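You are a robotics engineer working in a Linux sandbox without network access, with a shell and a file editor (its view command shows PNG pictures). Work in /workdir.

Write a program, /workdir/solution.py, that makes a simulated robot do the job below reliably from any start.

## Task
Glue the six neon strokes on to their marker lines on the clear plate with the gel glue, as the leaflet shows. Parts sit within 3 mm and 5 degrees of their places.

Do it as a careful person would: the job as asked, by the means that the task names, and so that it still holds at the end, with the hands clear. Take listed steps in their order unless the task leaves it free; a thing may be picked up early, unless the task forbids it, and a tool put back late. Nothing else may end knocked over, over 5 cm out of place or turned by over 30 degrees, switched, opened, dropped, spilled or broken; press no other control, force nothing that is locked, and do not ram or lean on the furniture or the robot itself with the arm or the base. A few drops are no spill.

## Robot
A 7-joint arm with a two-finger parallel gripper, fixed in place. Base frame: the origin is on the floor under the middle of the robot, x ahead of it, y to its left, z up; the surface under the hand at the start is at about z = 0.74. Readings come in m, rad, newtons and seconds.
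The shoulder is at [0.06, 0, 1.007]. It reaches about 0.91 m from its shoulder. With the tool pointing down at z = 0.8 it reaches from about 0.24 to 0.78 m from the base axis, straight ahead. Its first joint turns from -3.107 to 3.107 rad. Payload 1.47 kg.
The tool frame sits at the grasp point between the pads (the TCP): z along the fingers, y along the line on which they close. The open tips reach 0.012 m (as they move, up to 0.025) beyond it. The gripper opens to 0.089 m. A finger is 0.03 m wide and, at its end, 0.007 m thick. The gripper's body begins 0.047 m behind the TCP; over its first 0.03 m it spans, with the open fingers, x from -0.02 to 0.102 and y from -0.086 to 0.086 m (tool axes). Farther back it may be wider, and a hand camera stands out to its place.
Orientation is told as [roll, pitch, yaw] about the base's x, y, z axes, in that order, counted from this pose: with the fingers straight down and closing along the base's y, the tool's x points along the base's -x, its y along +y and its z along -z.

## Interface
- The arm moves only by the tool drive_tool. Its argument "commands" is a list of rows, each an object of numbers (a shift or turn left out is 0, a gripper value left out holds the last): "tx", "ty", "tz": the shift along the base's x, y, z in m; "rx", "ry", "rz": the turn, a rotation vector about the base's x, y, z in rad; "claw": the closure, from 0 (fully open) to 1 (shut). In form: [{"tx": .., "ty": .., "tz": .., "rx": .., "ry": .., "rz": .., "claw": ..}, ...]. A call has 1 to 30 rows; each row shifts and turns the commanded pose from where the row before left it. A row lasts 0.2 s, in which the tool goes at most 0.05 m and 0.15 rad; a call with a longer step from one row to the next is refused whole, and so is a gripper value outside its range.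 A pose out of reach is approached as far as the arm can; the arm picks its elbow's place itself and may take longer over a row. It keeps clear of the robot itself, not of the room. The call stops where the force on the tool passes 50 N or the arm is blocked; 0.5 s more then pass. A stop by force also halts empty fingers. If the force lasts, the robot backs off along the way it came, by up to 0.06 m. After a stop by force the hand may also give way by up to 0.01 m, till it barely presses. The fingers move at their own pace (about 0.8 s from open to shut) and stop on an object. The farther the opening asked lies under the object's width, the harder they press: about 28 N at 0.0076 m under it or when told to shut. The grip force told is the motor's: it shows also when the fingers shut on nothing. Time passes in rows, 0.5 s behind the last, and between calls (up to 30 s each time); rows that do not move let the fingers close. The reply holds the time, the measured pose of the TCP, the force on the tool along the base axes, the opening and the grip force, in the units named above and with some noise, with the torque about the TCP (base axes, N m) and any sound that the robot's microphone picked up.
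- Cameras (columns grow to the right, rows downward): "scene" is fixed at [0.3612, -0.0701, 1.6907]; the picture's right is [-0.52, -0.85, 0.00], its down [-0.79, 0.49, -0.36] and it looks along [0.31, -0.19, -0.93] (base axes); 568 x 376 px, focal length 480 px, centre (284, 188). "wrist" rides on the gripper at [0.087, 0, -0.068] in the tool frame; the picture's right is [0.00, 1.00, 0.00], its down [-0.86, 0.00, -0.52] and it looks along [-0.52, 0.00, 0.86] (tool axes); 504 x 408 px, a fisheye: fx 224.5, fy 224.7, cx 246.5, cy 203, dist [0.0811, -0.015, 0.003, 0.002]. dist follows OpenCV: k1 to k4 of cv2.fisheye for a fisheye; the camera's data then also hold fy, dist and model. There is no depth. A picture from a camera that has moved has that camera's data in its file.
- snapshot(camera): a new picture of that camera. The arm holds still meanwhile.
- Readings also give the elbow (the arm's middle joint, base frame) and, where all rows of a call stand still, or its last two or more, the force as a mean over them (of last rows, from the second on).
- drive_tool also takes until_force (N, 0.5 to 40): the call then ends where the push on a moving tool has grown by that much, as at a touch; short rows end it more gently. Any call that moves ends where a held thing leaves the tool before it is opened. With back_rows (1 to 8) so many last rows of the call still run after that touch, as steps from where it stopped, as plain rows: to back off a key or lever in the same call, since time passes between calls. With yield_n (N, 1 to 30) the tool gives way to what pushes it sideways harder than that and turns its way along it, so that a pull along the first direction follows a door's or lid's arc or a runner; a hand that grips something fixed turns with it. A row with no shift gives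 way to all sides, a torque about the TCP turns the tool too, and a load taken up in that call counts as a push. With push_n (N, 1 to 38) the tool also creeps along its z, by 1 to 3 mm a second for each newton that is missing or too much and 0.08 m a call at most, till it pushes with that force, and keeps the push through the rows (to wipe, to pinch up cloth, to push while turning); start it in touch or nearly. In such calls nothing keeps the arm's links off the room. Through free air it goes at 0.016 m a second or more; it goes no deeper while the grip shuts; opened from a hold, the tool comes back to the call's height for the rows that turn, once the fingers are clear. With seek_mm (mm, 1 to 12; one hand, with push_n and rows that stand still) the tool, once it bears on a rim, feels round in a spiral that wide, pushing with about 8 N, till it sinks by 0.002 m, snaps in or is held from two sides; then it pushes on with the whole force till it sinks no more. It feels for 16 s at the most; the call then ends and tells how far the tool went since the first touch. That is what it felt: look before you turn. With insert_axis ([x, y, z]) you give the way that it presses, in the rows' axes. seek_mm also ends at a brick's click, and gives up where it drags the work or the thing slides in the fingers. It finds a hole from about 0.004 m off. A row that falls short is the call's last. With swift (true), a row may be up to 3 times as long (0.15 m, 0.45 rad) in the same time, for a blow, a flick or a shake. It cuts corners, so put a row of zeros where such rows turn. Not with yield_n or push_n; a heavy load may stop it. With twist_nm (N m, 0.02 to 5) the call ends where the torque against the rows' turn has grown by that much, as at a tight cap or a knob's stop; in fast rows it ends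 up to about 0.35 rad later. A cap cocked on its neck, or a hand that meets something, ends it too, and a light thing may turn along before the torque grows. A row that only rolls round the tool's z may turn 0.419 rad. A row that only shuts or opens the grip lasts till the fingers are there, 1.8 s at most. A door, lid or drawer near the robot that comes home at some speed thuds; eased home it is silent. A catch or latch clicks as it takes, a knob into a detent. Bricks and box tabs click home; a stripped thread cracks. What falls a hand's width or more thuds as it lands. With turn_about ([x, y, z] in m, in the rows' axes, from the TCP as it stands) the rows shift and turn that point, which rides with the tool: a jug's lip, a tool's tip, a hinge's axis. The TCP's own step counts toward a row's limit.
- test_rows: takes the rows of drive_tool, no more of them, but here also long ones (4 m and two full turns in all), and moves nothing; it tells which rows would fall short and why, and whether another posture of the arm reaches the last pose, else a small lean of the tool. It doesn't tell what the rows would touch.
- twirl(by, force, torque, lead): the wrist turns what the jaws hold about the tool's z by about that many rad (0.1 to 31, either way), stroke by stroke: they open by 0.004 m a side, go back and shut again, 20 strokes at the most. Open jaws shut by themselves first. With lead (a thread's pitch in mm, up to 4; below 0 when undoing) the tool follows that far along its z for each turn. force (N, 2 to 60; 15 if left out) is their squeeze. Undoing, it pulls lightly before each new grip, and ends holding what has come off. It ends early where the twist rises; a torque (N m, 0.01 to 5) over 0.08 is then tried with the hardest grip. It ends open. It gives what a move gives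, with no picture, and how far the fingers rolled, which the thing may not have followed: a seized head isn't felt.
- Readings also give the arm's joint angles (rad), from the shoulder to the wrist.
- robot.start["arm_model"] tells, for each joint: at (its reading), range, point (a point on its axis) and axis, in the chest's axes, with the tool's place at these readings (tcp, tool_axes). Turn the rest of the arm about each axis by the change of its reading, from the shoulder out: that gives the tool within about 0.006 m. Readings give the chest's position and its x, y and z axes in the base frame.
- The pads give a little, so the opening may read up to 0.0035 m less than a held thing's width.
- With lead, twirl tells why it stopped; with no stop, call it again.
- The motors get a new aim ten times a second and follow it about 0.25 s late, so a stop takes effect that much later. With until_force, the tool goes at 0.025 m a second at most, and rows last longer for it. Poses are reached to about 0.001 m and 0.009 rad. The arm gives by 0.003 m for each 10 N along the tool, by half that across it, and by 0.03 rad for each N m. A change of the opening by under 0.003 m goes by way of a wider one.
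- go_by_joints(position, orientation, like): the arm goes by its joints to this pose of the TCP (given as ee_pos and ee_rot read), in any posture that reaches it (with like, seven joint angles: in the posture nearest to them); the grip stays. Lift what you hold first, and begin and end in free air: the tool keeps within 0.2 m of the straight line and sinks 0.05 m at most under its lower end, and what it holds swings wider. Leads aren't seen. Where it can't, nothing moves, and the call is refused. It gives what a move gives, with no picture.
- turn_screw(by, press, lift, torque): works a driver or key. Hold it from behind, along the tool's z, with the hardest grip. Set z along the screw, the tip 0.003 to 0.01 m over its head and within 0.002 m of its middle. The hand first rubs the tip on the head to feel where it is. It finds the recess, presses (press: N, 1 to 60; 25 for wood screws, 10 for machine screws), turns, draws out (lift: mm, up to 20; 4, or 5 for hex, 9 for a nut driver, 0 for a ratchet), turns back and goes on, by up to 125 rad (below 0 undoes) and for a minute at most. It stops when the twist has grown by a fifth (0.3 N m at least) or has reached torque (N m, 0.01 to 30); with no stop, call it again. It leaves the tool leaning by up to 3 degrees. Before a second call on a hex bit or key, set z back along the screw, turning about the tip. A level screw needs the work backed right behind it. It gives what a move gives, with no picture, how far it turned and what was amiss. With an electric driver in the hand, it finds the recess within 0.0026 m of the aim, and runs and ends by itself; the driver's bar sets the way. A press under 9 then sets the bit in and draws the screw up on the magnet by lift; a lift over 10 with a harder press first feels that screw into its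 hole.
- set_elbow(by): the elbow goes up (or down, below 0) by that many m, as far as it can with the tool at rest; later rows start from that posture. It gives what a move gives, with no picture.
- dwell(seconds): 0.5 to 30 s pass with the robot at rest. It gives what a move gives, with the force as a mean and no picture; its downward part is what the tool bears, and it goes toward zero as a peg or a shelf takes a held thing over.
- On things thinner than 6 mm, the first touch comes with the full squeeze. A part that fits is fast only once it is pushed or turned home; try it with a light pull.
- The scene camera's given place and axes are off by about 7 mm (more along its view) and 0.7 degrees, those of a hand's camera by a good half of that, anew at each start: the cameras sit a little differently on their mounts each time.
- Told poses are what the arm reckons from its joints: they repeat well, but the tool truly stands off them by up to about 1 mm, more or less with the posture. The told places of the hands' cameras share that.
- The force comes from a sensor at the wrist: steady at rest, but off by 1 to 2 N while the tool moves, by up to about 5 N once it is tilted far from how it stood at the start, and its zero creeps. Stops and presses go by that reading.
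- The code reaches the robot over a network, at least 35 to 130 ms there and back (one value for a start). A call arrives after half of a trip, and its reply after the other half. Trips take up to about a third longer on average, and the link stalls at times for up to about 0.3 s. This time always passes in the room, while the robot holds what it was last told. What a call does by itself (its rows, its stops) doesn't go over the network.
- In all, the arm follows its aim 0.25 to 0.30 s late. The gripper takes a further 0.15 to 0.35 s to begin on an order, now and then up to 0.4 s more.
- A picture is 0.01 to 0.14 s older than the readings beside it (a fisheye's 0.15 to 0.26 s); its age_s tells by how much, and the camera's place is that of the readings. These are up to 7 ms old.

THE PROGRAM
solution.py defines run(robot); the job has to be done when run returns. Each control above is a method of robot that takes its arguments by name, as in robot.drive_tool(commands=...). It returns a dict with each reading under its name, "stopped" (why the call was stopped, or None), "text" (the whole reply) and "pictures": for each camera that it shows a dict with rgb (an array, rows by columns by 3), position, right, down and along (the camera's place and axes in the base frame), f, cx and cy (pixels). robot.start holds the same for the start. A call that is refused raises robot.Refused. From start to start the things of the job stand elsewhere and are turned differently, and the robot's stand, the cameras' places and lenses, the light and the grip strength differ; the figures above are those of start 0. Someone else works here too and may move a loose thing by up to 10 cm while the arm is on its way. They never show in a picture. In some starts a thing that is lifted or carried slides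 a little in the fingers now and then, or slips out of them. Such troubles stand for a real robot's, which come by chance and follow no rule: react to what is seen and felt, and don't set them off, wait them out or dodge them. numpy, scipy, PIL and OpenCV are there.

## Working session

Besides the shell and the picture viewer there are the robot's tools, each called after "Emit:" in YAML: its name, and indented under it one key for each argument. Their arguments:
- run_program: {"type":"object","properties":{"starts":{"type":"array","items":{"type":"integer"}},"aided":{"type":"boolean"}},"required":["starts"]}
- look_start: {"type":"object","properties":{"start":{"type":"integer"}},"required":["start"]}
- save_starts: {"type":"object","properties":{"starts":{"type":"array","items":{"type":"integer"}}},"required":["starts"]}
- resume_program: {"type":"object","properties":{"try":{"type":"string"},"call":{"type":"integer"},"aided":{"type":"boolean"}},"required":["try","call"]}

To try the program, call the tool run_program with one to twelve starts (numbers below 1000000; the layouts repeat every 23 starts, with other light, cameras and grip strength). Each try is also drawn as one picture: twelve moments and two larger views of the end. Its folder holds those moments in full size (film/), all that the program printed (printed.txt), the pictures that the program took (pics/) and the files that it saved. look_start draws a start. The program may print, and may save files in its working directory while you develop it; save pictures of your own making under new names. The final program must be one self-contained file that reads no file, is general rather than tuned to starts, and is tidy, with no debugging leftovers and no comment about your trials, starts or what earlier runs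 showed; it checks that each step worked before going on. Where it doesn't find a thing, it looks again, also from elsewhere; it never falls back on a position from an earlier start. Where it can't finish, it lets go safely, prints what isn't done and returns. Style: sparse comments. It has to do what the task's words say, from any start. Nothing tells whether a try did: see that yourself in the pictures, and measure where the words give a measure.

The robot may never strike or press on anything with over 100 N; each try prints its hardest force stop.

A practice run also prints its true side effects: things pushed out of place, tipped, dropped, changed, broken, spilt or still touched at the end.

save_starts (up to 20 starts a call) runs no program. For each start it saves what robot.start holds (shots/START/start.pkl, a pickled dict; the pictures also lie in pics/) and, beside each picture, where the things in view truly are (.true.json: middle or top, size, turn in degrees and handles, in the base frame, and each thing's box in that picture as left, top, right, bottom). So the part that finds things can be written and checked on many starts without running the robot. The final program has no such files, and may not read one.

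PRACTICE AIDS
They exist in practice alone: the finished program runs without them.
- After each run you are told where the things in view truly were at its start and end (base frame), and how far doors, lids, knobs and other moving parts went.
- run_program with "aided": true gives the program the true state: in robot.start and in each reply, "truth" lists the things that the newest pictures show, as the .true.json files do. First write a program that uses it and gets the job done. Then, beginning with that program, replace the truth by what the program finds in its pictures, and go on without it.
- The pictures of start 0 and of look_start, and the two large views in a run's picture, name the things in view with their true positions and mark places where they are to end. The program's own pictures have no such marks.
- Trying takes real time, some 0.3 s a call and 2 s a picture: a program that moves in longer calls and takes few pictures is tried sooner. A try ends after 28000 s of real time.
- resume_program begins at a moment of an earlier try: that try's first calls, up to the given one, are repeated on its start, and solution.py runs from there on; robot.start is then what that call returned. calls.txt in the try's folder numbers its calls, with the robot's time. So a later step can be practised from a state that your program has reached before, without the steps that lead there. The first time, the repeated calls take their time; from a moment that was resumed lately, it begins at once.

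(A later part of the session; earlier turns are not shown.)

```bash
cd /workdir; sed -n 320,345p src/70_job.py; cat src/50_arm.py
```

```text
    def rake(self, shape):
        """Draw a thing that the hand cannot take into the open."""
        arm, (tool, shift) = self.arm, raking_way(self.room, shape)
        place = apply(self.room.things[shape], shape.core).mean(0) + shift / 2
        dbg("rake", shape.name, show(tool), shift * 1000, dbg_err(shape, self.room.things[shape]))  # dbg
        self.travel(shifted(tool, RAKE_RISE * UP), 0.0)
        arm.feel(tool, force=3, step=4 * MM)
        dbg("touched", show(inverse(pose(tool[:3, 3])) @ arm.tool)[:3], arm.reading["wrist_force"])  # dbg
        arm.feel(shifted(arm.aim, shift), force=6, step=5 * MM)
        dbg("raked", show(inverse(pose(tool[:3, 3])) @ arm.tool)[:3], arm.reading["wrist_force"], arm.reading["stopped"])  # dbg
        arm.move([arm.raised(LIFT)], 0.02)
        self.examine(shape.thing, place)

    def ready_way(self, shape, ways):
        """Hover over the shape with the first of these grips that can take it. If none can, it is laid
        somewhere better; then, or if it is not as expected, None is given."""
        room, T = self.room, self.room.things[shape]
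        way = next((way for way in ways if room.flat_on_table(shape) and way[0].can_take(room, T)), None)
        if way:
            return way if self.hover(way[0]) else None
        grip, rest = staging_way(room, shape, [way[0] for way in ways]) or (None, None)
        if grip is None:
            self.rake(shape)
        elif self.hover(grip):
            self.take(grip)
            self.set_aside(rest)
# ---------------------------------------------------------------- the arm

def spare_reach(T):
    """How much the arm could still stretch at this tool pose."""
    flange = T[..., :3, 3] - 0.247 * T[..., :3, 2] - SHOULDER
    along = (flange * T[..., :3, 2]).sum(-1)
    across = np.sqrt(np.maximum(norm(flange) ** 2 - along ** 2, 0))
    return 0.649 - np.hypot(along, across - 0.076)


def to_polar(T):
    """Radius, bearing, height, tilt (two parts) and winding of a tool pose, about the first joint.

    The last joint can't wind through 0, where the camera points at the robot."""
    b = bearing(T[:3, 3])
    R = turn("z", -b) @ T[:3, :3] @ DOWN
    tilt = np.cross(UP, R[:, 2])
    tilt *= np.arccos(np.clip(R[2, 2], -1, 1)) / (norm(tilt) + 1e-12)
    winding = yaw_of(Rotation.from_rotvec(-tilt).as_matrix() @ R) % (2 * np.pi)
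    return np.array([norm(T[:2, 3] - SHOULDER[:2]), b, T[2, 3], tilt[0], tilt[1], winding])


def from_polar(v):
    position = [SHOULDER[0] + v[0] * np.cos(v[1]), SHOULDER[1] + v[0] * np.sin(v[1]), v[2]]
    tilt = Rotation.from_rotvec([v[3], v[4], 0]).as_matrix()
    return pose(position, turn("z", v[1]) @ tilt @ turn("z", v[5]) @ DOWN)


def within_reach(T, spare=0.012):
    for _ in range(60):
        if spare_reach(T) >= spare:
            break
        T = shifted(T, -4 * MM * outward(T[:3, 3]))
    return T


def sweep(start, end, height, pull):
    """Poses from one polar pose to another, raised to height and pulled towards the robot between."""
    span = np.abs(end - start)
    n = int(np.ceil(max(np.hypot(span[0], span[1] * max(start[0], end[0])) / 0.04,
                        (abs(end[5] + end[1] - start[5] - start[1]) + norm(span[3:5])) / 0.125, 1)))
    poses = []
    for share in np.linspace(0, 1, n + 1):
        v = start + share * (end - start)
        v[0] = min(v[0], max(max(start[0], end[0]) - pull, 0.4))
        v[2] = max(v[2], height)
        poses.append(within_reach(from_polar(v)))
    return poses


def change(A, B):
    return np.r_[B[:3, 3] - A[:3, 3], Rotation.from_matrix(B[:3, :3] @ A[:3, :3].T).as_rotvec()]


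def in_steps(poses, step):
    """The way through these poses, cut into steps that fit a row."""
    way = poses[:1]
    for A, B in zip(poses, poses[1:]):
        d = change(A, B)
        n = int(np.ceil(max(norm(d[:3]) / step, norm(d[3:]) / 0.14) - 1e-6))
        way += [pose(A[:3, 3] + d[:3] * k / n, Rotation.from_rotvec(d[3:] * k / n).as_matrix() @ A[:3, :3])
                for k in range(1, n + 1)]
    return way


def rows_for(poses):
    return [dict(zip(("tx", "ty", "tz", "rx", "ry", "rz"), change(A, B).tolist())) for A, B in zip(poses, poses[1:])]


def claw(opening):
    return float(np.clip(1 - opening / MAX_OPENING, 0, 1))


class Arm:
    def __init__(self, robot):
        self.robot = robot
        self.reading = robot.start
        self.aim = self.tool
        self.mounts = {"wrist": np.zeros(6), "scene": np.zeros(6)}
        self.on_hand = inverse(self.tool) @ told_place(robot.start["pictures"]["wrist"])

    @property
    def tool(self):
        return pose(self.reading["ee_pos"], turn("xyz", self.reading["ee_rot"]) @ DOWN)

    @property
    def opening(self):
        return self.reading["opening"]

    @property
    def time(self):
        return self.reading["time_s"]

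    @property
    def polar(self):
        v = to_polar(self.aim)
        v[5] += 2 * np.pi * np.round((np.pi - self.reading["joint angles"][6] - v[5]) / (2 * np.pi))
        return v

    def view(self, picture, camera):
        told = self.tool @ self.on_hand if camera == "wrist" else told_place(picture)
        return View(picture, told, self.mounts[camera])

    def look(self, camera="wrist"):
        return dbg_look(self, camera)  # dbg
        return self.view(self.robot.snapshot(camera=camera)["pictures"][camera], camera)

    def wait(self, seconds):
        self.reading = self.robot.dwell(seconds=seconds)

    def follow(self, poses, step=0.045, opening=None, rest=0, **options):
        """Drive through the poses, then rest for some rows; tells whether the arm got there."""
        rows = rows_for(in_steps([self.aim] + poses, step)) + [{"tz": 0.0} for _ in range(rest)] or [{"tz": 0.0}]
        if opening is not None:
            rows[0]["claw"] = claw(opening)
        self.aim = poses[-1]
        for k in range(0, len(rows), 30):
            self.reading = self.robot.drive_tool(commands=rows[k:k + 30], **options)
            if self.reading["stopped"]:
                break
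        off = change(self.aim, self.tool)
        failed = bool(self.reading["stopped"]) or norm(off[:3]) > 4 * MM or norm(off[3:]) > 0.03
        if failed:
            self.aim = self.tool if norm(off[3:]) > 0.03 else shifted(self.aim, off[:3])
        return not failed

    def move(self, poses, step=0.045, **options):
        if self.follow(poses, step, **options):
            return
        nearly = not self.reading["stopped"] and norm((poses[-1] - self.tool)[:3, 3]) < 0.015
        if not (nearly and self.follow(poses[-1:], step, rest=1)):
            raise Trouble(f"the arm did not get there ({self.reading['stopped'] or 'out of reach'})")

    def rise(self, height, **options):
        self.move([shifted(self.aim, height * UP)], 0.02, **options)

    def raised(self, height):
        """The aim, raised by as much of this height as the arm can reach."""
        return next((T for T in (shifted(self.aim, h * UP) for h in np.arange(height, 0, -4 * MM))
                     if spare_reach(T) > 0.008), self.aim)

    def feel(self, goal, force=2.0, step=2.5 * MM):
        """Go gently towards the goal; tells whether something was touched."""
        return not self.follow([goal], step, until_force=force)

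    def seek_down(self):
        """Feel round on a rim for the hole."""
        self.reading = self.robot.drive_tool(commands=[{"tz": 0.0}] * 3, push_n=5, seek_mm=5, insert_axis=[0, 0, -1])
        self.aim = self.tool

    @property
    def contorted(self):
        joints = self.reading["joint angles"]
        return abs(joints[2]) > 0.5 or joints[5] < 0

    def refold(self, T):
        """Go by the joints into the plain posture, elbow up; by way of a place nearby, if need be."""
        v = to_polar(T)
        for detour in ([], [(0.08, 0, 0.08, 0, 0, np.pi - v[5])], [(-0.05, 0.3, 0.12, 0, 0, 2.0 - v[5])]):
            try:
                for stop in [v + d for d in detour] + [v]:
                    P = from_polar(stop)
                    self.reading = self.robot.go_by_joints(
                        position=P[:3, 3].tolist(), like=[stop[1], 0.2, 0.0, 1.8, 0.0, 1.1, np.pi - stop[5]],
                        orientation=Rotation.from_matrix(P[:3, :3] @ DOWN).as_euler("xyz").tolist())
                    self.aim = self.tool
                return
            except self.robot.Refused:
                dbg("refused", self.reading["joint angles"])  # dbg
                continue
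        raise Trouble("the arm found no way into its plain posture")

    def can_follow(self, poses):
        picks = [self.aim] + poses[::-1][::len(poses) // 30 + 1][::-1]
        return "fall short" not in self.robot.test_rows(commands=rows_for(picks))["text"]

    def settle(self, point, goal):
        """Trim the aim until this point of the tool frame stands at the goal."""
        for _ in range(2):
            error = goal - apply(self.tool, point)
            if norm(error) < 0.7 * MM:
                break
            self.move([shifted(self.aim, 0.8 * error)])

    def fingers(self, opening):
        self.reading = self.robot.drive_tool(commands=[{"claw": claw(opening)}])
```

```bash
cd /workdir; cat src/10_head.py
```

```text
"""Glue the six neon strokes of the cocktail sign on to their marker lines."""
from contextlib import suppress
from copy import copy
from functools import cached_property, lru_cache
from itertools import islice, product

import cv2
import numpy as np
from scipy.ndimage import map_coordinates
from scipy.optimize import least_squares
from scipy.spatial import cKDTree
from scipy.spatial.transform import Rotation

MM = 0.001
UP = np.array([0.0, 0.0, 1.0])
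TABLE_Z = 0.74
PLATE_RISE = 7 * MM
SHOULDER = np.array([0.06, 0.0, 1.007])
MAX_OPENING = 0.0888


class Trouble(Exception):
    """A step did not work."""


class Stuck(Trouble):
    """Something has fallen into the wet glue and set there."""


# ---------------------------------------------------------------- geometry

def pose(position=(0, 0, 0), rotation=None):
    T = np.eye(4)
    T[:3, 3] = position
    if rotation is not None:
        T[:3, :3] = rotation
    return T


def turn(axis, angle):
    return Rotation.from_euler(axis, angle).as_matrix()


def flat_pose(x, y, z, yaw):
    return pose((x, y, z), turn("z", yaw))


def nudge(v):
    return pose(v[:3], Rotation.from_rotvec(v[3:6]).as_matrix())


def inverse(T):
    return pose(-T[:3, :3].T @ T[:3, 3], T[:3, :3].T)


def apply(T, points):
    return np.asarray(points) @ T[:3, :3].T + T[:3, 3]


def shifted(T, by):
    return pose(T[:3, 3] + by, T[:3, :3])


def tilt_of(T):
    return np.arccos(np.clip(T[2, 2], -1, 1))


def yaw_of(T):
    return np.arctan2(T[1, 0], T[0, 0])


def wrap(angle):
    return (angle + np.pi) % (2 * np.pi) - np.pi


def norm(v):
    return np.linalg.norm(v, axis=-1)


def at_height(xy, z):
    xy = np.asarray(xy, float)
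    return np.concatenate([xy, np.broadcast_to(z, xy.shape[:-1])[..., None]], axis=-1)


DOWN = np.diag([-1.0, 1.0, -1.0])


def hand(position, yaw, lean=0.0):
    """Tool pose; the camera looks along yaw, and lean swings the fingertips that way."""
    return pose(position, turn("z", yaw) @ turn("y", -lean) @ DOWN)


def bearing(position):
    return np.arctan2(position[1] - SHOULDER[1], position[0] - SHOULDER[0])


def outward(position):
    a = bearing(position)
    return np.array([np.cos(a), np.sin(a), 0.0])


# ---------------------------------------------------------------- the sign

def arc(centre, radius, angles):
    return np.asarray(centre) + radius * np.c_[np.cos(angles), np.sin(angles)]


def bent(a, b, c, radius):
    a, b, c = (np.array(p, float) for p in (a, b, c))
    u, v = (a - b) / norm(a - b), (c - b) / norm(c - b)
    half = np.arccos(u @ v) / 2
    centre = b + (u + v) / norm(u + v) * radius / np.sin(half)
    first, last = (np.arctan2(*(b + w * radius / np.tan(half) - centre)[::-1]) for w in (u, v))
    return np.vstack([a, arc(centre, radius, first + wrap(last - first) * np.linspace(0, 1, 6)), c])


HALF_WIDTH, HEIGHT = 4 * MM, 16 * MM
LEVELS = np.array([0, 3, 6, 9, 12, 13.2, 14.3, 15.2, 15.8]) * MM
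SEEN_HIGHER, SEEN_SHORTER = 0.8 * MM, 0.5 * MM  # edges are lost in shadow and blur


def half_width(z):
    return np.sqrt(np.maximum(HALF_WIDTH ** 2 - np.maximum(z - HEIGHT + HALF_WIDTH, 0) ** 2, 0))


class Stroke:
    """A wall with a round top. Its frame is the plate's, moved to the middle of its foot.

    dots are shares of its length. A hold is a place on the wall (mm from the start, or from the end
    if below 0) or, across the curl, a direction and a shift."""
    half, height, tip_rise = HALF_WIDTH, HEIGHT, 4 * MM

    def __init__(self, name, colour, line_mm, dots, holds):
        self.name, self.colour, self.thing = name, colour, self
        line = np.array(line_mm, float) * MM
        self.runs = np.r_[0, np.cumsum(norm(np.diff(line, axis=0)))]
        self.length = self.runs[-1]
        self.straight = len(line) == 2
        self.line = line
        middle = self.along(np.linspace(0, self.length, 50))[0].mean(0)
        self.line = line - middle
        self.home = pose(at_height(middle, 0))
        self.homes = [self.home, self.home @ flat_pose(0, 0, 0, np.pi)] if self.straight else [self.home]
        self.dots = np.array(dots) * self.length
        self.holds = [self._wall_hold(h * MM) if np.isscalar(h) else self._span_hold(*h) for h in holds]
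        self.spine = self.along(np.linspace(0, self.length, int(self.length / (2 * MM)) + 1))[0]
        self.core = at_height(self.spine[1:-1], self.height / 2)
        self.hull = self.skin([0.0], 5 * MM)

    def _wall_hold(self, s):
        p, t = self.along(s % self.length)
        return flat_pose(*p, 0, np.arctan2(t[1], t[0])), 2 * self.half

    def _span_hold(self, degrees, shift_mm):
        centre = at_height(CURL_CENTRE * MM, 0) - self.home[:3, 3]
        place = pose(centre, turn("z", np.radians(degrees + 90))) @ pose((shift_mm * MM, 0, 0))
        return place, 2 * (CURL_RADIUS * MM + HALF_WIDTH)

    def along(self, s):
        def point(q):
            return np.stack([np.interp(q, self.runs, self.line[:, k]) for k in (0, 1)], axis=-1)

        tangent = point(s + 1.5 * MM) - point(s - 1.5 * MM)
        return point(s), tangent / norm(tangent)[..., None]

    def offsets(self, xy):
        """How far points lie aside of the line, and beyond its ends."""
        legs = np.diff(self.line, axis=0) / np.diff(self.runs)[:, None]
        starts = self.line[:-1]
        ahead = xy @ legs.T - (starts * legs).sum(1)
        normals = legs[:, ::-1] * [1, -1]
        aside = xy @ normals.T - (starts * normals).sum(1)
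        gaps = np.hypot(aside, ahead - np.clip(ahead, 0, np.diff(self.runs)))
        leg = gaps.argmin(-1)[..., None]
        gap, aside, run = (np.take_along_axis(a, leg, -1)[..., 0] for a in (gaps, aside, ahead + self.runs[:-1]))
        beyond = np.maximum(-run, run - self.length)
        return np.where(beyond > 0, np.abs(aside), gap), beyond

    def gaps(self, origin, rays):
        """How far these rays pass by; below 0 where they meet the stroke."""
        sink = np.maximum(-rays[:, 2:], 0.05)
        runs = (origin[2] - SEEN_HIGHER - LEVELS) / sink
        aside, beyond = self.offsets(origin[:2] + rays[:, None, :2] * runs[..., None])
        return np.maximum(aside - half_width(LEVELS), beyond + SEEN_SHORTER).min(1)

    def on_cut_end(self, origin, rays):
        """Which of these rays meet one of the cut ends, where the colour is broken by the wires."""
        hit = np.zeros(len(rays), bool)
        for p, t, side in zip(*self.along(np.array([0, self.length])), (-1, 1)):
            end = inverse(flat_pose(*p, 0, np.arctan2(*(side * t)[::-1])))
            o, d = apply(end, origin), rays @ end[:3, :3].T
            q = o + d * (o[0] / np.maximum(-d[:, :1], 1e-6))
            hit |= (o[0] > 0) & (np.abs(q[:, 1]) < self.half + 2 * MM) & (np.abs(q[:, 2] - 4 * MM) < 8 * MM)
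        return hit

    def could_cover(self, points):
        return 0.6 < np.sqrt(points.var(0).sum() / self.spine.var(0).sum()) < 1.9

    def rough_yaw(self, points):
        return min(np.radians(np.arange(0, 360, 8)),
                   key=lambda a: (cKDTree(self.spine).query(points @ turn("z", a)[:2, :2])[0] ** 2).sum())

    def skin(self, levels, step=1.5 * MM):
        p, t = self.along(np.linspace(0, self.length, int(self.length / step) + 1))
        n = t[:, ::-1] * [1, -1]
        return np.vstack([at_height(p + side * half_width(z) * n, z) for z in levels for side in (-1, 1)])


CURL_CENTRE, CURL_RADIUS = np.array([-58.0, 52.0]), 21
STROKES = [
    Stroke("blue vee", "blue", bent((-58, 25), (0, -33), (58, 25), 12), (0.12, 0.5, 0.88), (50, -50, 40, -40, 22, -22)),
    Stroke("long blue stroke", "blue", [(-62, 40), (62, 40)], (0.2, 0.5, 0.8), (62, 45, -45, 25, -25)),
    Stroke("short green stroke", "green", [(0, -38), (0, -72)], (0.27, 0.73), (17,)),
    Stroke("long green stroke", "green", [(-36, -83), (36, -83)], (0.2, 0.8), (36, 13, -13, 8, -8)),
    Stroke("orange curl", "orange", arc(CURL_CENTRE, CURL_RADIUS, np.radians(np.linspace(-5, 205, 15))),
           (0.25, 0.75), ((10, 0), (12, 5), (14, 7))),
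    Stroke("pink hook", "pink", bent((12, 50), (28, 78), (66, 84), 15), (0.3, 0.8), (-15, -11, 10, 13, 16)),
]


class Bottle:
    """The glue bottle's yellow body between two heights. Its frame is at the nozzle's tip."""
    name, colour = "glue bottle", "yellow"
    RADIUS, TOP, ROUNDING = 12.7 * MM, 97 * MM, 4 * MM

    def __init__(self, low, high):
        self.low, self.high = low, high
        self.core = at_height(np.zeros((12, 2)), np.linspace(low + 6 * MM, self.TOP - 6 * MM, 12))
        self.hull = np.vstack([(0, 0, 0), at_height(arc((0, 0), self.RADIUS, np.arange(6)), low)])

    def gaps(self, origin, rays):
        nearest = -(rays[:, :2] @ origin[:2]) / np.maximum(norm(rays[:, :2]) ** 2, 0.01)
        p = origin + rays[:, None] * (nearest[:, None] + np.linspace(-0.04, 0.04, 81))[..., None]
        q = np.stack([norm(p[..., :2]) - self.RADIUS, p[..., 2] - self.high], axis=-1) + self.ROUNDING
        rounded = norm(np.maximum(q, 0)) + np.minimum(q.max(-1), 0) - self.ROUNDING
        return np.maximum(rounded, self.low - p[..., 2]).min(1)

    def could_cover(self, points):
        return 10 * MM < np.sqrt(points.var(0).sum()) < 80 * MM

    def rough_yaw(self, _points):
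        return 0.0


BOTTLE, BOTTLE_IN_HOLDER = Bottle(31.8 * MM, 95 * MM), Bottle(46 * MM, Bottle.TOP)
HOLDER_FLOOR, HOLDER_DEPTH = 12 * MM, 48 * MM


class Fallen(Stroke):
    """Something straight that lies on its side: a stroke with its round edge to +y, the bottle with its nozzle to +x.

    upright is the thing's own frame in this one."""

    def __init__(self, thing):
        angles = np.radians(np.arange(0, 181, 15))
        if thing is BOTTLE:
            length, self.half, self.height = thing.TOP - thing.low, thing.RADIUS, 2 * thing.RADIUS
            self.left = self.half * np.sin(angles)
            self.right = -self.left
            self.upright = pose((thing.TOP - length / 2, 0, self.half), turn("y", -np.pi / 2) @ turn("z", np.pi))
        else:
            length, self.half, self.height, self.tip_rise = thing.length, HEIGHT / 2, 2 * HALF_WIDTH, 1.5 * MM
            self.left, self.right = self.half - HALF_WIDTH * (1 - np.sin(angles)), -self.half
            self.upright = pose((0, -self.half, HALF_WIDTH), turn("x", -np.pi / 2)) @ inverse(thing.holds[0][0])
        self.levels = self.height * (1 - np.cos(angles)) / 2
        super().__init__(thing.name, thing.colour, [(0, 0), (length / MM, 0)], (),
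                         length / MM * np.array([0.5, 0.35, 0.65, 0.22, 0.78, 0.05, 0.95]))
        self.thing = thing

    def gaps(self, origin, rays):
        runs = (origin[2] - self.levels) / np.maximum(-rays[:, 2:], 0.05)
        x, y = origin[0] + rays[:, :1] * runs, origin[1] + rays[:, 1:2] * runs
        return np.max([y - self.left, self.right - y, np.abs(x) - self.length / 2], axis=0).min(1)


class Tumbled(Stroke):
    """A stroke in any attitude. Its holds are at half its height, across its walls or from its foot to its top.

    Turned over by twin, it has nearly the same outline."""

    def __init__(self, thing):
        vars(self).update(vars(thing), hull=thing.skin([0.0, HEIGHT], 5 * MM))
        chord, middle = self.line[-1] - self.line[0], pose(HEIGHT / 2 * UP)
        between = flat_pose(*(self.line[0] + chord / 2), HEIGHT / 2, np.arctan2(chord[1], chord[0]))
        self.twin = between @ pose(rotation=turn("y", np.pi)) @ inverse(between)
        self.holds = [(place @ middle, width) for place, width in thing.holds[:4]] + [
            (self._wall_hold(share * self.length)[0] @ middle @ pose(rotation=turn("x", np.pi / 2)), HEIGHT)
            for share in (0.5, 0.2, 0.8)]

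    def gaps(self, origin, rays):
        def distance(runs):
            p = origin + rays[:, None] * runs[..., None]
            aside, beyond = self.offsets(p[..., :2])
            wall = np.hypot(aside, np.maximum(p[..., 2] - HEIGHT + HALF_WIDTH, 0)) - HALF_WIDTH
            return np.max([wall, beyond, -p[..., 2]], axis=0)

        reach = norm(self.hull).max() + 4 * MM
        runs = np.arange(-reach, reach, 4 * MM) - (rays @ origin)[:, None]
        nearest = np.take_along_axis(runs, distance(runs).argmin(1)[:, None], 1)
        return distance(nearest + np.linspace(-3.6, 3.6, 13) * MM).min(1)


FALLEN = {thing: Fallen(thing) for thing in [BOTTLE] + [s for s in STROKES if s.straight]}
TUMBLED = {stroke: Tumbled(stroke) for stroke in STROKES}
```

```bash
cd /workdir; cat src/20_view.py src/35_things.py
```

```text
# ---------------------------------------------------------------- pictures

def told_place(picture):
    u, _, vt = np.linalg.svd(np.array([picture[k] for k in ("right", "down", "along")], float).T)
    return pose(picture["position"], u @ vt)


class View:
    """A picture with its camera. mount is the shared correction of that camera's told pose."""

    def __init__(self, picture, told, mount):
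        self.rgb = np.asarray(picture["rgb"])
        self.told, self.mount = told, mount
        self.focal = np.array([picture["f"], picture.get("fy", picture["f"])], float)
        self.centre = np.array([picture["cx"], picture["cy"]], float)
        self.fisheye = np.array(picture["dist"], float) if picture.get("model") == "fisheye" else None
        self.size = np.array(self.rgb.shape[1::-1])

    @property
    def camera(self):
        return self.told @ nudge(self.mount)

    @cached_property
    def table_light(self):
        return np.percentile(self.rgb[::4, ::4].max(2), 75)

    @cached_property
    def shade(self):
        return cv2.GaussianBlur(self.rgb.astype(np.float32), (0, 0), 0.6).max(2) / self.table_light

    @cached_property
    def chroma(self):
        """Red against green and blue against both, where 0 is the table's tint."""
        log = np.log(cv2.GaussianBlur(self.rgb.astype(np.float32), (0, 0), 0.6) + 6)
        chroma = log @ np.array([[1, -0.5], [-1, -0.5], [0, 1]], np.float32)
        return chroma - np.median(chroma[self.shade > 0.4][::7], axis=0)

    @cached_property
    def plain(self):
        """1 where the picture is as bright and colourless as the table."""
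        return ((self.shade > 0.55) & (norm(self.chroma) < 0.3)).astype(np.float32)

    def _stretch(self, angle):
        return 1 + angle ** 2 * np.polyval(self.fisheye[::-1], angle ** 2)

    def project(self, points):
        q = apply(inverse(self.camera), points)
        if self.fisheye is None:
            return q[..., :2] / np.maximum(q[..., 2:], 1e-3) * self.focal + self.centre
        r = norm(q[..., :2]) + 1e-12
        angle = np.minimum(np.arctan2(r, q[..., 2]), 1.6)
        return q[..., :2] * (angle * self._stretch(angle) / r)[..., None] * self.focal + self.centre

    def local_rays(self, pixels):
        m = (np.asarray(pixels, float) - self.centre) / self.focal
        r = norm(m) + 1e-12
        angle = np.arctan(r)
        if self.fisheye is not None:
            for _ in range(10):
                angle = r / self._stretch(angle)
        return at_height(m * (np.sin(angle) / r)[..., None], np.cos(angle))

    def rays(self, pixels):
        return self.local_rays(pixels) @ self.camera[:3, :3].T

    def on_level(self, pixels, z):
        origin, d = self.camera[:3, 3], self.rays(pixels)
        return origin + d * ((z - origin[2]) / np.minimum(d[..., 2:], -0.02))

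    def sample(self, image, pixels):
        return map_coordinates(image, [pixels[..., 1], pixels[..., 0]], order=1, mode="nearest")

    def warp(self, image, points):
        pixels = self.project(points).astype(np.float32)
        return cv2.remap(image, pixels[..., 0], pixels[..., 1], cv2.INTER_LINEAR)


# ---------------------------------------------------------------- the plate

AREA_LOW, AREA_HIGH = np.array([0.15, -0.8]), np.array([1.1, 0.8])


def area_grid(step, z):
    x, y = (np.arange(AREA_LOW[k], AREA_HIGH[k], step) for k in (0, 1))
    return at_height(np.stack(np.meshgrid(x, y, indexing="ij"), axis=-1), z)


def spot_plate(view):
    """Match the marker drawing in a picture seen from above; gives (score, x, y, yaw)."""
    step, half = 2 * MM, 62
    grid = area_grid(step, TABLE_Z + PLATE_RISE)
    top = view.warp(view.rgb[..., 1].astype(np.float32), grid) + 4
    ground = cv2.morphologyEx(top, cv2.MORPH_CLOSE, np.ones((7, 7)))
    dark = cv2.GaussianBlur(np.clip(1 - top / ground - 0.1, 0, 0.5), (0, 0), 1.6)
    dark += np.random.default_rng(0).normal(0, 0.01, dark.shape).astype(np.float32)

    def match(yaw, image, corner):
        template = np.zeros((2 * half + 1,) * 2, np.float32)
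        for s in STROKES:
            p = apply(flat_pose(0, 0, 0, yaw) @ s.home, at_height(s.line, 0))[:, 1::-1] / step + half
            cv2.polylines(template, [np.int32(p * 16)], False, 1.0, 2, shift=4)
        scores = cv2.matchTemplate(image, cv2.GaussianBlur(template, (0, 0), 1.6), cv2.TM_CCOEFF_NORMED)
        return scores.max(), corner + np.unravel_index(scores.argmax(), scores.shape), yaw

    _, cell, yaw = max((match(a, dark, np.zeros(2, int)) for a in np.radians(np.arange(0, 360, 6))),
                       key=lambda m: m[0])
    corner = np.maximum(cell - 5, 0)
    patch = dark[corner[0]:cell[0] + 2 * half + 6, corner[1]:cell[1] + 2 * half + 6]
    score, cell, yaw = max((match(yaw + a, patch, corner) for a in np.radians(np.arange(-4, 5))),
                           key=lambda m: m[0])
    return (score, *(AREA_LOW + (cell + half) * step), yaw)


def line_probes(stroke):
    """Points on a marker line, the way to search from each, and which of them are its ends."""
    p, t = stroke.along(np.arange(4 * MM, stroke.length - 3 * MM, 4 * MM))
    ends, out = stroke.along(np.array([0, stroke.length]))
    return (np.vstack([p, ends]) + stroke.home[:2, 3],
            np.vstack([t[:, ::-1] * [1, -1], out * [[-1], [1]]]),
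            np.arange(len(p) + 2) >= len(p))


def dark_line_offset(profile, is_end):
    """Index of a dark line's middle, or of its end, in a profile with 0.25 mm steps."""
    if is_end:
        dark, light = np.median(profile[:12]), profile[-20:-8]
        level = (dark + np.median(light)) / 2
        k = np.argmax(profile > level)
        if dark > 0.55 * np.median(light) or light.min() < 0.8 * np.median(light) or k < 8:
            return None
        return k - (profile[k] - level) / (profile[k] - profile[k - 1])
    k = np.argmin(profile[10:-10]) + 10
    dim, bright = sorted((profile[:k].max(), profile[k:].max()))
    if profile[k] >= 0.55 * dim or dim < 0.7 * bright:
        return None
    level = (profile[k] + dim) / 2
    a, b = k - np.argmax(profile[k::-1] > level), k + np.argmax(profile[k:] > level)
    a = a + (profile[a] - level) / (profile[a] - profile[a + 1])
    b = b - (profile[b] - level) / (profile[b] - profile[b - 1])
    return (a + b) / 2 if 14 < b - a < 28 else None


def line_marks(view, plate, strokes):
    """Where the bare lines show in a picture: plate points, search ways and camera rays."""
    points, ways, is_end = (np.concatenate(a) for a in zip(*map(line_probes, strokes)))
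    steps = np.arange(-32, 33) * 0.25 * MM
    pixels = view.project(apply(plate, at_height(points[:, None] + ways[:, None] * steps[:, None], 0)))
    profiles = view.sample(view.rgb[..., 1].astype(float), pixels)
    sharp = norm(pixels[:, -1] - pixels[:, 0]) > 8
    inside = np.all((pixels > 0) & (pixels < view.size - 1), axis=(1, 2))
    found, seen = [], []
    for i in np.flatnonzero(sharp & inside):
        k = dark_line_offset(profiles[i], is_end[i])
        if k is not None:
            found.append(i)
            seen.append([np.interp(k, np.arange(len(steps)), pixels[i, :, c]) for c in (0, 1)])
    return points[found], ways[found], view.local_rays(np.reshape(seen, (-1, 2)))


def line_misfit(camera, plate, marks):
    points, ways, rays = marks
    T = inverse(plate) @ camera
    d = rays @ T[:3, :3].T
    hit = T[:2, 3] - d[:, :2] * T[2, 3] / d[:, 2:]
    return ((hit - points) * ways).sum(1) / MM


def slide_on_lines(view, plate, strokes):
    """The plate pose, shifted by up to 2 cm to where this picture shows its lines."""
    points, ways, is_end = (np.concatenate(a) for a in zip(*map(line_probes, strokes)))
    span = np.arange(-20, 21, 2) * MM
    shifts = np.stack(np.meshgrid(span, span), axis=-1).reshape(-1, 1, 2)
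    left, middle, right = (
        np.log(view.sample(view.rgb[..., 1] + 8.0, view.project(apply(plate, at_height(
            points[~is_end] + side * ways[~is_end] + shifts, 0))))) for side in (-6 * MM, 0, 6 * MM))
    score = np.clip(np.minimum(left, right) - middle, 0, 1).sum(1)
    return plate @ pose(at_height(shifts[score.argmax(), 0], 0))


def calibrate(views, plate, level_known):
    """Fit the plate's pose and the wrist camera's mount to the lines in several pictures."""
    mount, level = views[0].mount, plate[2, 3]
    for k in range(4):
        marks = [line_marks(v, plate if k else slide_on_lines(v, plate, STROKES), STROKES) for v in views]

        def unpack(x):
            return x[:6], plate @ flat_pose(*x[6:])

        def misfit(x):
            m, p = unpack(x)
            prior = np.r_[m / np.repeat([0.02, 0.04], 3), (p[2, 3] - level) / (0.02 * MM if level_known else 0.01)]
            return np.concatenate([line_misfit(v.told @ nudge(m), p, k) for v, k in zip(views, marks)] + [prior])

        fit = least_squares(misfit, np.r_[mount, np.zeros(4)], loss="soft_l1", f_scale=0.3, x_scale=MM)
        mount[:], plate = unpack(fit.x)
    good = int((np.abs(fit.fun) < 0.6).sum())
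    if good < 40 * len(views) or good < 0.75 * len(fit.fun):
        raise Trouble("the marker lines do not show clearly")
    return plate


def track_plate(view, plate, strokes, in_the_way):
    """The plate's pose, trimmed by the lines of these strokes, and how many marks bear it out."""
    spread = np.array([1.5 * MM, 1.5 * MM, 0.004])
    marks = line_marks(view, plate, strokes)
    for shape, T in in_the_way:
        camera = inverse(T) @ view.camera
        marks = [m[shape.gaps(camera[:3, 3], marks[2] @ camera[:3, :3].T) > 2 * MM] for m in marks]

    def place(x):
        return plate @ flat_pose(*(x * spread)[:2], 0, x[2] * spread[2])

    fit = least_squares(lambda x: np.r_[line_misfit(view.camera, place(x), marks), x / 2], np.zeros(3),
                        loss="soft_l1", f_scale=0.3)
    return place(fit.x), int((np.abs(fit.fun[:-3]) < 0.7).sum())


def dot_shows(view, plate, stroke, s):
    """Whether the line is covered by something pale at this place."""
    spots = stroke.along(s + np.arange(-3, 4) * MM)[0]
    return view.sample(view.shade, view.project(apply(plate @ stroke.home, at_height(spots, MM)))).max() > 0.55
# ---------------------------------------------------------------- finding the other things

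LEAFLET_WIDTH, LEAFLET_HEIGHT, LEAFLET_SLOPE = 0.42, 0.265, 0.625
CELL = 4 * MM


def find_holder(views, z):
    """The holder's floor, where the sight lines to the bottle in it cross; None if that is not seen."""
    T = find(BOTTLE_IN_HOLDER, views, z)
    if T is None:
        return None
    rows, offsets = [np.eye(2) / 20], [np.zeros(2)]
    for view in views:
        score, seen = refit(BOTTLE_IN_HOLDER, [view], T, UPRIGHT)
        sight = seen[:2, 3] - view.camera[:2, 3]
        if score > 0.7:
            rows.append(np.array([sight[::-1] * [1, -1], sight / 6]) / (sight @ sight))
            offsets.append(rows[-1] @ (seen - T)[:2, 3])
    return pose(T[:3, 3] + at_height(np.linalg.lstsq(np.vstack(rows), np.concatenate(offsets), rcond=None)[0], 0))


def colour_signs(views, colour):
    """Pictures that are 1 where this colour shows, and -1 where the bare table does."""
    masks = [colour_mask(v, colour, 3).astype(np.float32) for v in views]
    return [mask - v.plain * (1 - cv2.dilate(mask, np.ones((5, 5)))) * past_the_hand([v])
            for v, mask in zip(views, masks)]


def rough_poses(shape, views, room, near, radius):
    """The likeliest places in this circle where the pictures show the shape's colour and none of them sees through."""
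    signs = colour_signs(views, shape.colour)
    half, cells = int(norm(shape.spine).max() / CELL) + 8, area_grid(CELL, 0)[..., :2]
    searched = (room.bare & (norm(cells - SHOULDER[:2]) < 0.87) & (norm(cells - near[:2]) < radius)
                & ~room.on_look_alike(shape, cells))

    def drawn(yaw, width):
        image = np.zeros((2 * half + 1,) * 2, np.float32)
        p = apply(flat_pose(0, 0, 0, yaw), shape.core)[:, 1::-1] / CELL + half
        return cv2.polylines(image, [np.int32(p * 16)], False, 1.0, width, shift=4) / image.sum()

    best = np.zeros((3, *searched.shape))
    for z in room.table + np.array([5, 12, 19, 26]) * MM:
        votes = sum(v.warp(sign, at_height(cells, z)) for v, sign in zip(views, signs)).clip(0) * searched
        for yaw in np.radians(np.arange(0, 180 if shape.straight else 360, 6)):
            scores = cv2.filter2D(votes, -1, drawn(yaw, int(2 * shape.half / CELL) - 1) - drawn(yaw, 12) / 2)
            best = np.where(scores > best[0], np.broadcast_arrays(scores, z - shape.height / 2, yaw), best)
    for _ in range(4):
        cell = np.unravel_index(best[0].argmax(), searched.shape)
        score, z, yaw = best[:, cell[0], cell[1]]
        if score > 0.4:
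            yield flat_pose(*cells[cell], z, yaw)
        best[0] *= norm(cells - cells[cell]) > 0.06


def rough_attitudes(shape, views, room, near):
    """The likeliest poses of a stroke that has tumbled near this place."""
    signs = [cv2.GaussianBlur(sign, (0, 0), 2) for sign in colour_signs(views, shape.colour)]

    def votes(points):
        return np.mean([v.sample(sign, v.project(points)) for v, sign in zip(views, signs)], axis=0)

    reach = norm(shape.spine).max() + 0.015
    block = np.mgrid[-reach:reach:3 * MM, -reach:reach:3 * MM, 0:reach + 0.015:3 * MM].reshape(3, -1).T
    block = block + (*near[:2], room.table)
    weights = (votes(block) - 0.4).clip(0) * ~room.on_look_alike(shape, block) + 1e-9
    middle = weights @ block / weights.sum()
    poses = [pose(middle, R) @ pose(-shape.core.mean(0)) for R in Rotation.random(2000, random_state=0).as_matrix()]
    scores = votes(np.array([apply(T, shape.hull * [1, 1, 0.5] + HEIGHT / 4 * UP) for T in poses])).mean(1)
    return [poses[k] for k in np.argsort(-scores)[:2]]


def facing(fallen, views, T):
    """T, turned end for end if the edges of the bottle's nozzle, or the gloss on a stroke's round side, say so."""
    def strip(P, view, image, x, y, z):
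        return view.warp(image, apply(P, at_height(np.stack(np.meshgrid(x, y), axis=-1), z)))

    def nozzle(P, view):
        shade = strip(P, view, view.shade, fallen.length / 2 + np.arange(8, 27, 2) * MM,
                      np.arange(-6, 6.1, 0.5) * MM, fallen.half)
        off_the_lines = cv2.erode(shade, np.ones((9, 1)))[1:] > 0.4
        return np.median((np.minimum(np.abs(np.diff(np.log(shade + 0.05), axis=0)), 0.05) * off_the_lines).sum(0))

    def gloss(P, view):
        face = strip(P, view, view.rgb.astype(np.float32), np.linspace(-0.4, 0.4, 25) * fallen.length,
                     np.arange(1.5, 6.6, 0.5) * MM, fallen.height)
        across = np.log(face.mean(1) + 8).mean(1)
        return (2 * across[2:-2] - across[:-4] - across[4:]).max()

    sign = nozzle if fallen.thing is BOTTLE else gloss
    dbg("facing", [np.array([sign(P, view) for view in views]) for P in (T, T @ flat_pose(0, 0, 0, np.pi))])  # dbg
    return max((T, T @ flat_pose(0, 0, 0, np.pi)), key=lambda P: sum(sign(P, view) for view in views))


def gloss_on_top(stroke, view, T):
    """How much a thin bright line stands out along the stroke's top."""
    p, t = stroke.along(np.arange(3 * MM, stroke.length - 2 * MM, MM))
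    angles = np.radians(np.arange(-70, 71, 10))
    normals = at_height(t[:, None, ::-1] * [1, -1] * np.sin(angles)[:, None], np.cos(angles))
    points = apply(T, at_height(p, HEIGHT - HALF_WIDTH)[:, None] + HALF_WIDTH * normals)
    sights = view.camera[:3, 3] - points
    faced = (normals @ T[:3, :3].T * sights).sum(-1) > 0.5 * norm(sights)
    light = np.log(cv2.blur(view.warp(view.rgb.mean(2, dtype=np.float32), points), (1, 7)) + 1)
    ridge = (light[:, 1:-1] - (light[:, :-2] + light[:, 2:]) / 2) * (faced[:, :-2] & faced[:, 2:])
    return np.percentile(ridge.max(1), 75)


def right_way_up(stroke, views, room, T):
    """The stroke's shape and pose, T or its twin: the round top is glossy, and shows in the outline."""
    tumbled, others = TUMBLED[stroke], room.others(stroke)

    def evidence(P):
        outlines = filter(None, (outline_near(tumbled, view, P, others) for view in views))
        gaps = np.concatenate([[0.0]] + [o.gaps(tumbled, P)[~o.doubtful] / MM for o in outlines])
        gaps = gaps[np.abs(gaps) < 2]
        gloss = np.mean([gloss_on_top(stroke, view, P) for view in views]) - 0.043 if tilt_of(P) < 0.35 else 0
        dbg("twin", round(np.degrees(tilt_of(P))), round(gloss, 3), round(np.abs(gaps - np.median(gaps)).mean(), 3), "h", round((apply(P, stroke.core)[:, 2].mean() - room.table) * 1000 - 8, 1))  # dbg
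        return 10 * gloss - np.abs(gaps - np.median(gaps)).mean()

    T = max((refit(tumbled, views, P, ANYHOW, others)[1] for P in (T, T @ tumbled.twin)), key=evidence)
    return (stroke, refit(stroke, views, T, ASKEW, others)[1]) if tilt_of(T) < 0.35 else (tumbled, T)


def make_out(thing, views, room, near, radius):
    """(agreement, shape, pose) of a thing that may stand askew, lie on its side or have tumbled."""
    fallen, best = FALLEN.get(thing), (0.0, None, None)
    places = list(rough_poses(fallen or thing, views, room, near, radius))

    def guesses():
        for rough in places:
            yield (fallen, rough, SLOPING) if fallen else (thing, rough, ASKEW)
            if fallen and thing is not BOTTLE:
                yield thing, rough @ pose(-HALF_WIDTH * UP) @ inverse(thing.holds[0][0]), ASKEW
        for rough in places[:2]:
            if thing is not BOTTLE and best[0] < 0.85:
                for start in rough_attitudes(TUMBLED[thing], views, room, rough[:3, 3]):
                    yield TUMBLED[thing], start, ANYHOW

    for shape, start, spread in guesses():
        score, T = refit(shape, views, start, spread, room.others(thing))
        score -= 0.05 * isinstance(shape, Tumbled)
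        if score > best[0] and room.on_look_alike(thing, apply(T, shape.core)).mean() < 0.5:
            best = score, shape, T
    dbg("made out", thing.name, round(best[0], 2), type(best[1]).__name__, best[1] and show(best[2]), best[1] and round(np.degrees(tilt_of(best[2]))))  # dbg
    return best


def past_the_hand(views):
    """1 at the pixels that the hand leaves free in these wrist pictures."""
    hidden = np.percentile([v.shade for v in views], 80, axis=0) < 0.4
    hidden[int(0.84 * len(hidden)):] = True
    return cv2.erode((~hidden).astype(np.float32), np.ones((9, 9)), borderValue=0)


def bare_table(views):
    """Which cells of area_grid some picture shows to be bare table."""
    grid, free = area_grid(CELL, TABLE_Z), past_the_hand(views)
    bare = [v.warp(free * v.plain, grid) > 0.5 for v in views]
    return np.any(bare, axis=0)


def find_leaflets(views, plate):
    """Poses of the leaflets' lower edges: where print on a leaning plane agrees between the pictures."""
    free = past_the_hand(views)
    images = [np.dstack([np.log(v.shade + 0.1), free]) for v in views]
    xs, ys = plate[0, 3] + np.arange(0.1, 0.4, CELL), plate[1, 3] + np.arange(-0.8, 0.8, CELL)
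    y, h = np.meshgrid(ys, np.arange(0.03, 0.2, CELL))

    def likeness(x):
        marks = []
        for view, image in zip(views, images):
            face = view.warp(image, np.stack([x + h * LEAFLET_SLOPE, y, TABLE_Z + h], axis=-1))
            soft = cv2.GaussianBlur(face, (0, 0), 2)
            marks.append(np.tanh(8 * (face[..., 0] - soft[..., 0])) * (soft[..., 1] > 0.97))
        return (np.sum(marks, 0) ** 2 - np.square(marks).sum(0)).mean(0)

    ridge = np.array([likeness(x) for x in xs], np.float32)
    ridge = np.clip(ridge - cv2.blur(ridge, (1, 11)), -0.3, 0.3)
    half, yaws, scores = int(LEAFLET_WIDTH / 2 / CELL), np.radians(np.arange(-15, 16)), []
    for yaw in yaws:
        edge = np.zeros((2 * half + 1,) * 2, np.float32)
        ends = half + np.outer([-1, 1], [np.cos(yaw), -np.sin(yaw)]) * half
        cv2.polylines(edge, [np.int32(ends * 16)], False, 1.0, shift=4)
        scores.append(cv2.filter2D(ridge, -1, edge / edge.sum(), borderType=cv2.BORDER_CONSTANT))
    scores, found = np.array(scores), []
    while scores.max() > 0.09:
        k, i, j = np.unravel_index(scores.argmax(), scores.shape)
        found.append(flat_pose(xs[i], ys[j], TABLE_Z, yaws[k]))
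        scores[:, :, max(j - 2 * half, 0):j + 2 * half] = 0
    return found
```

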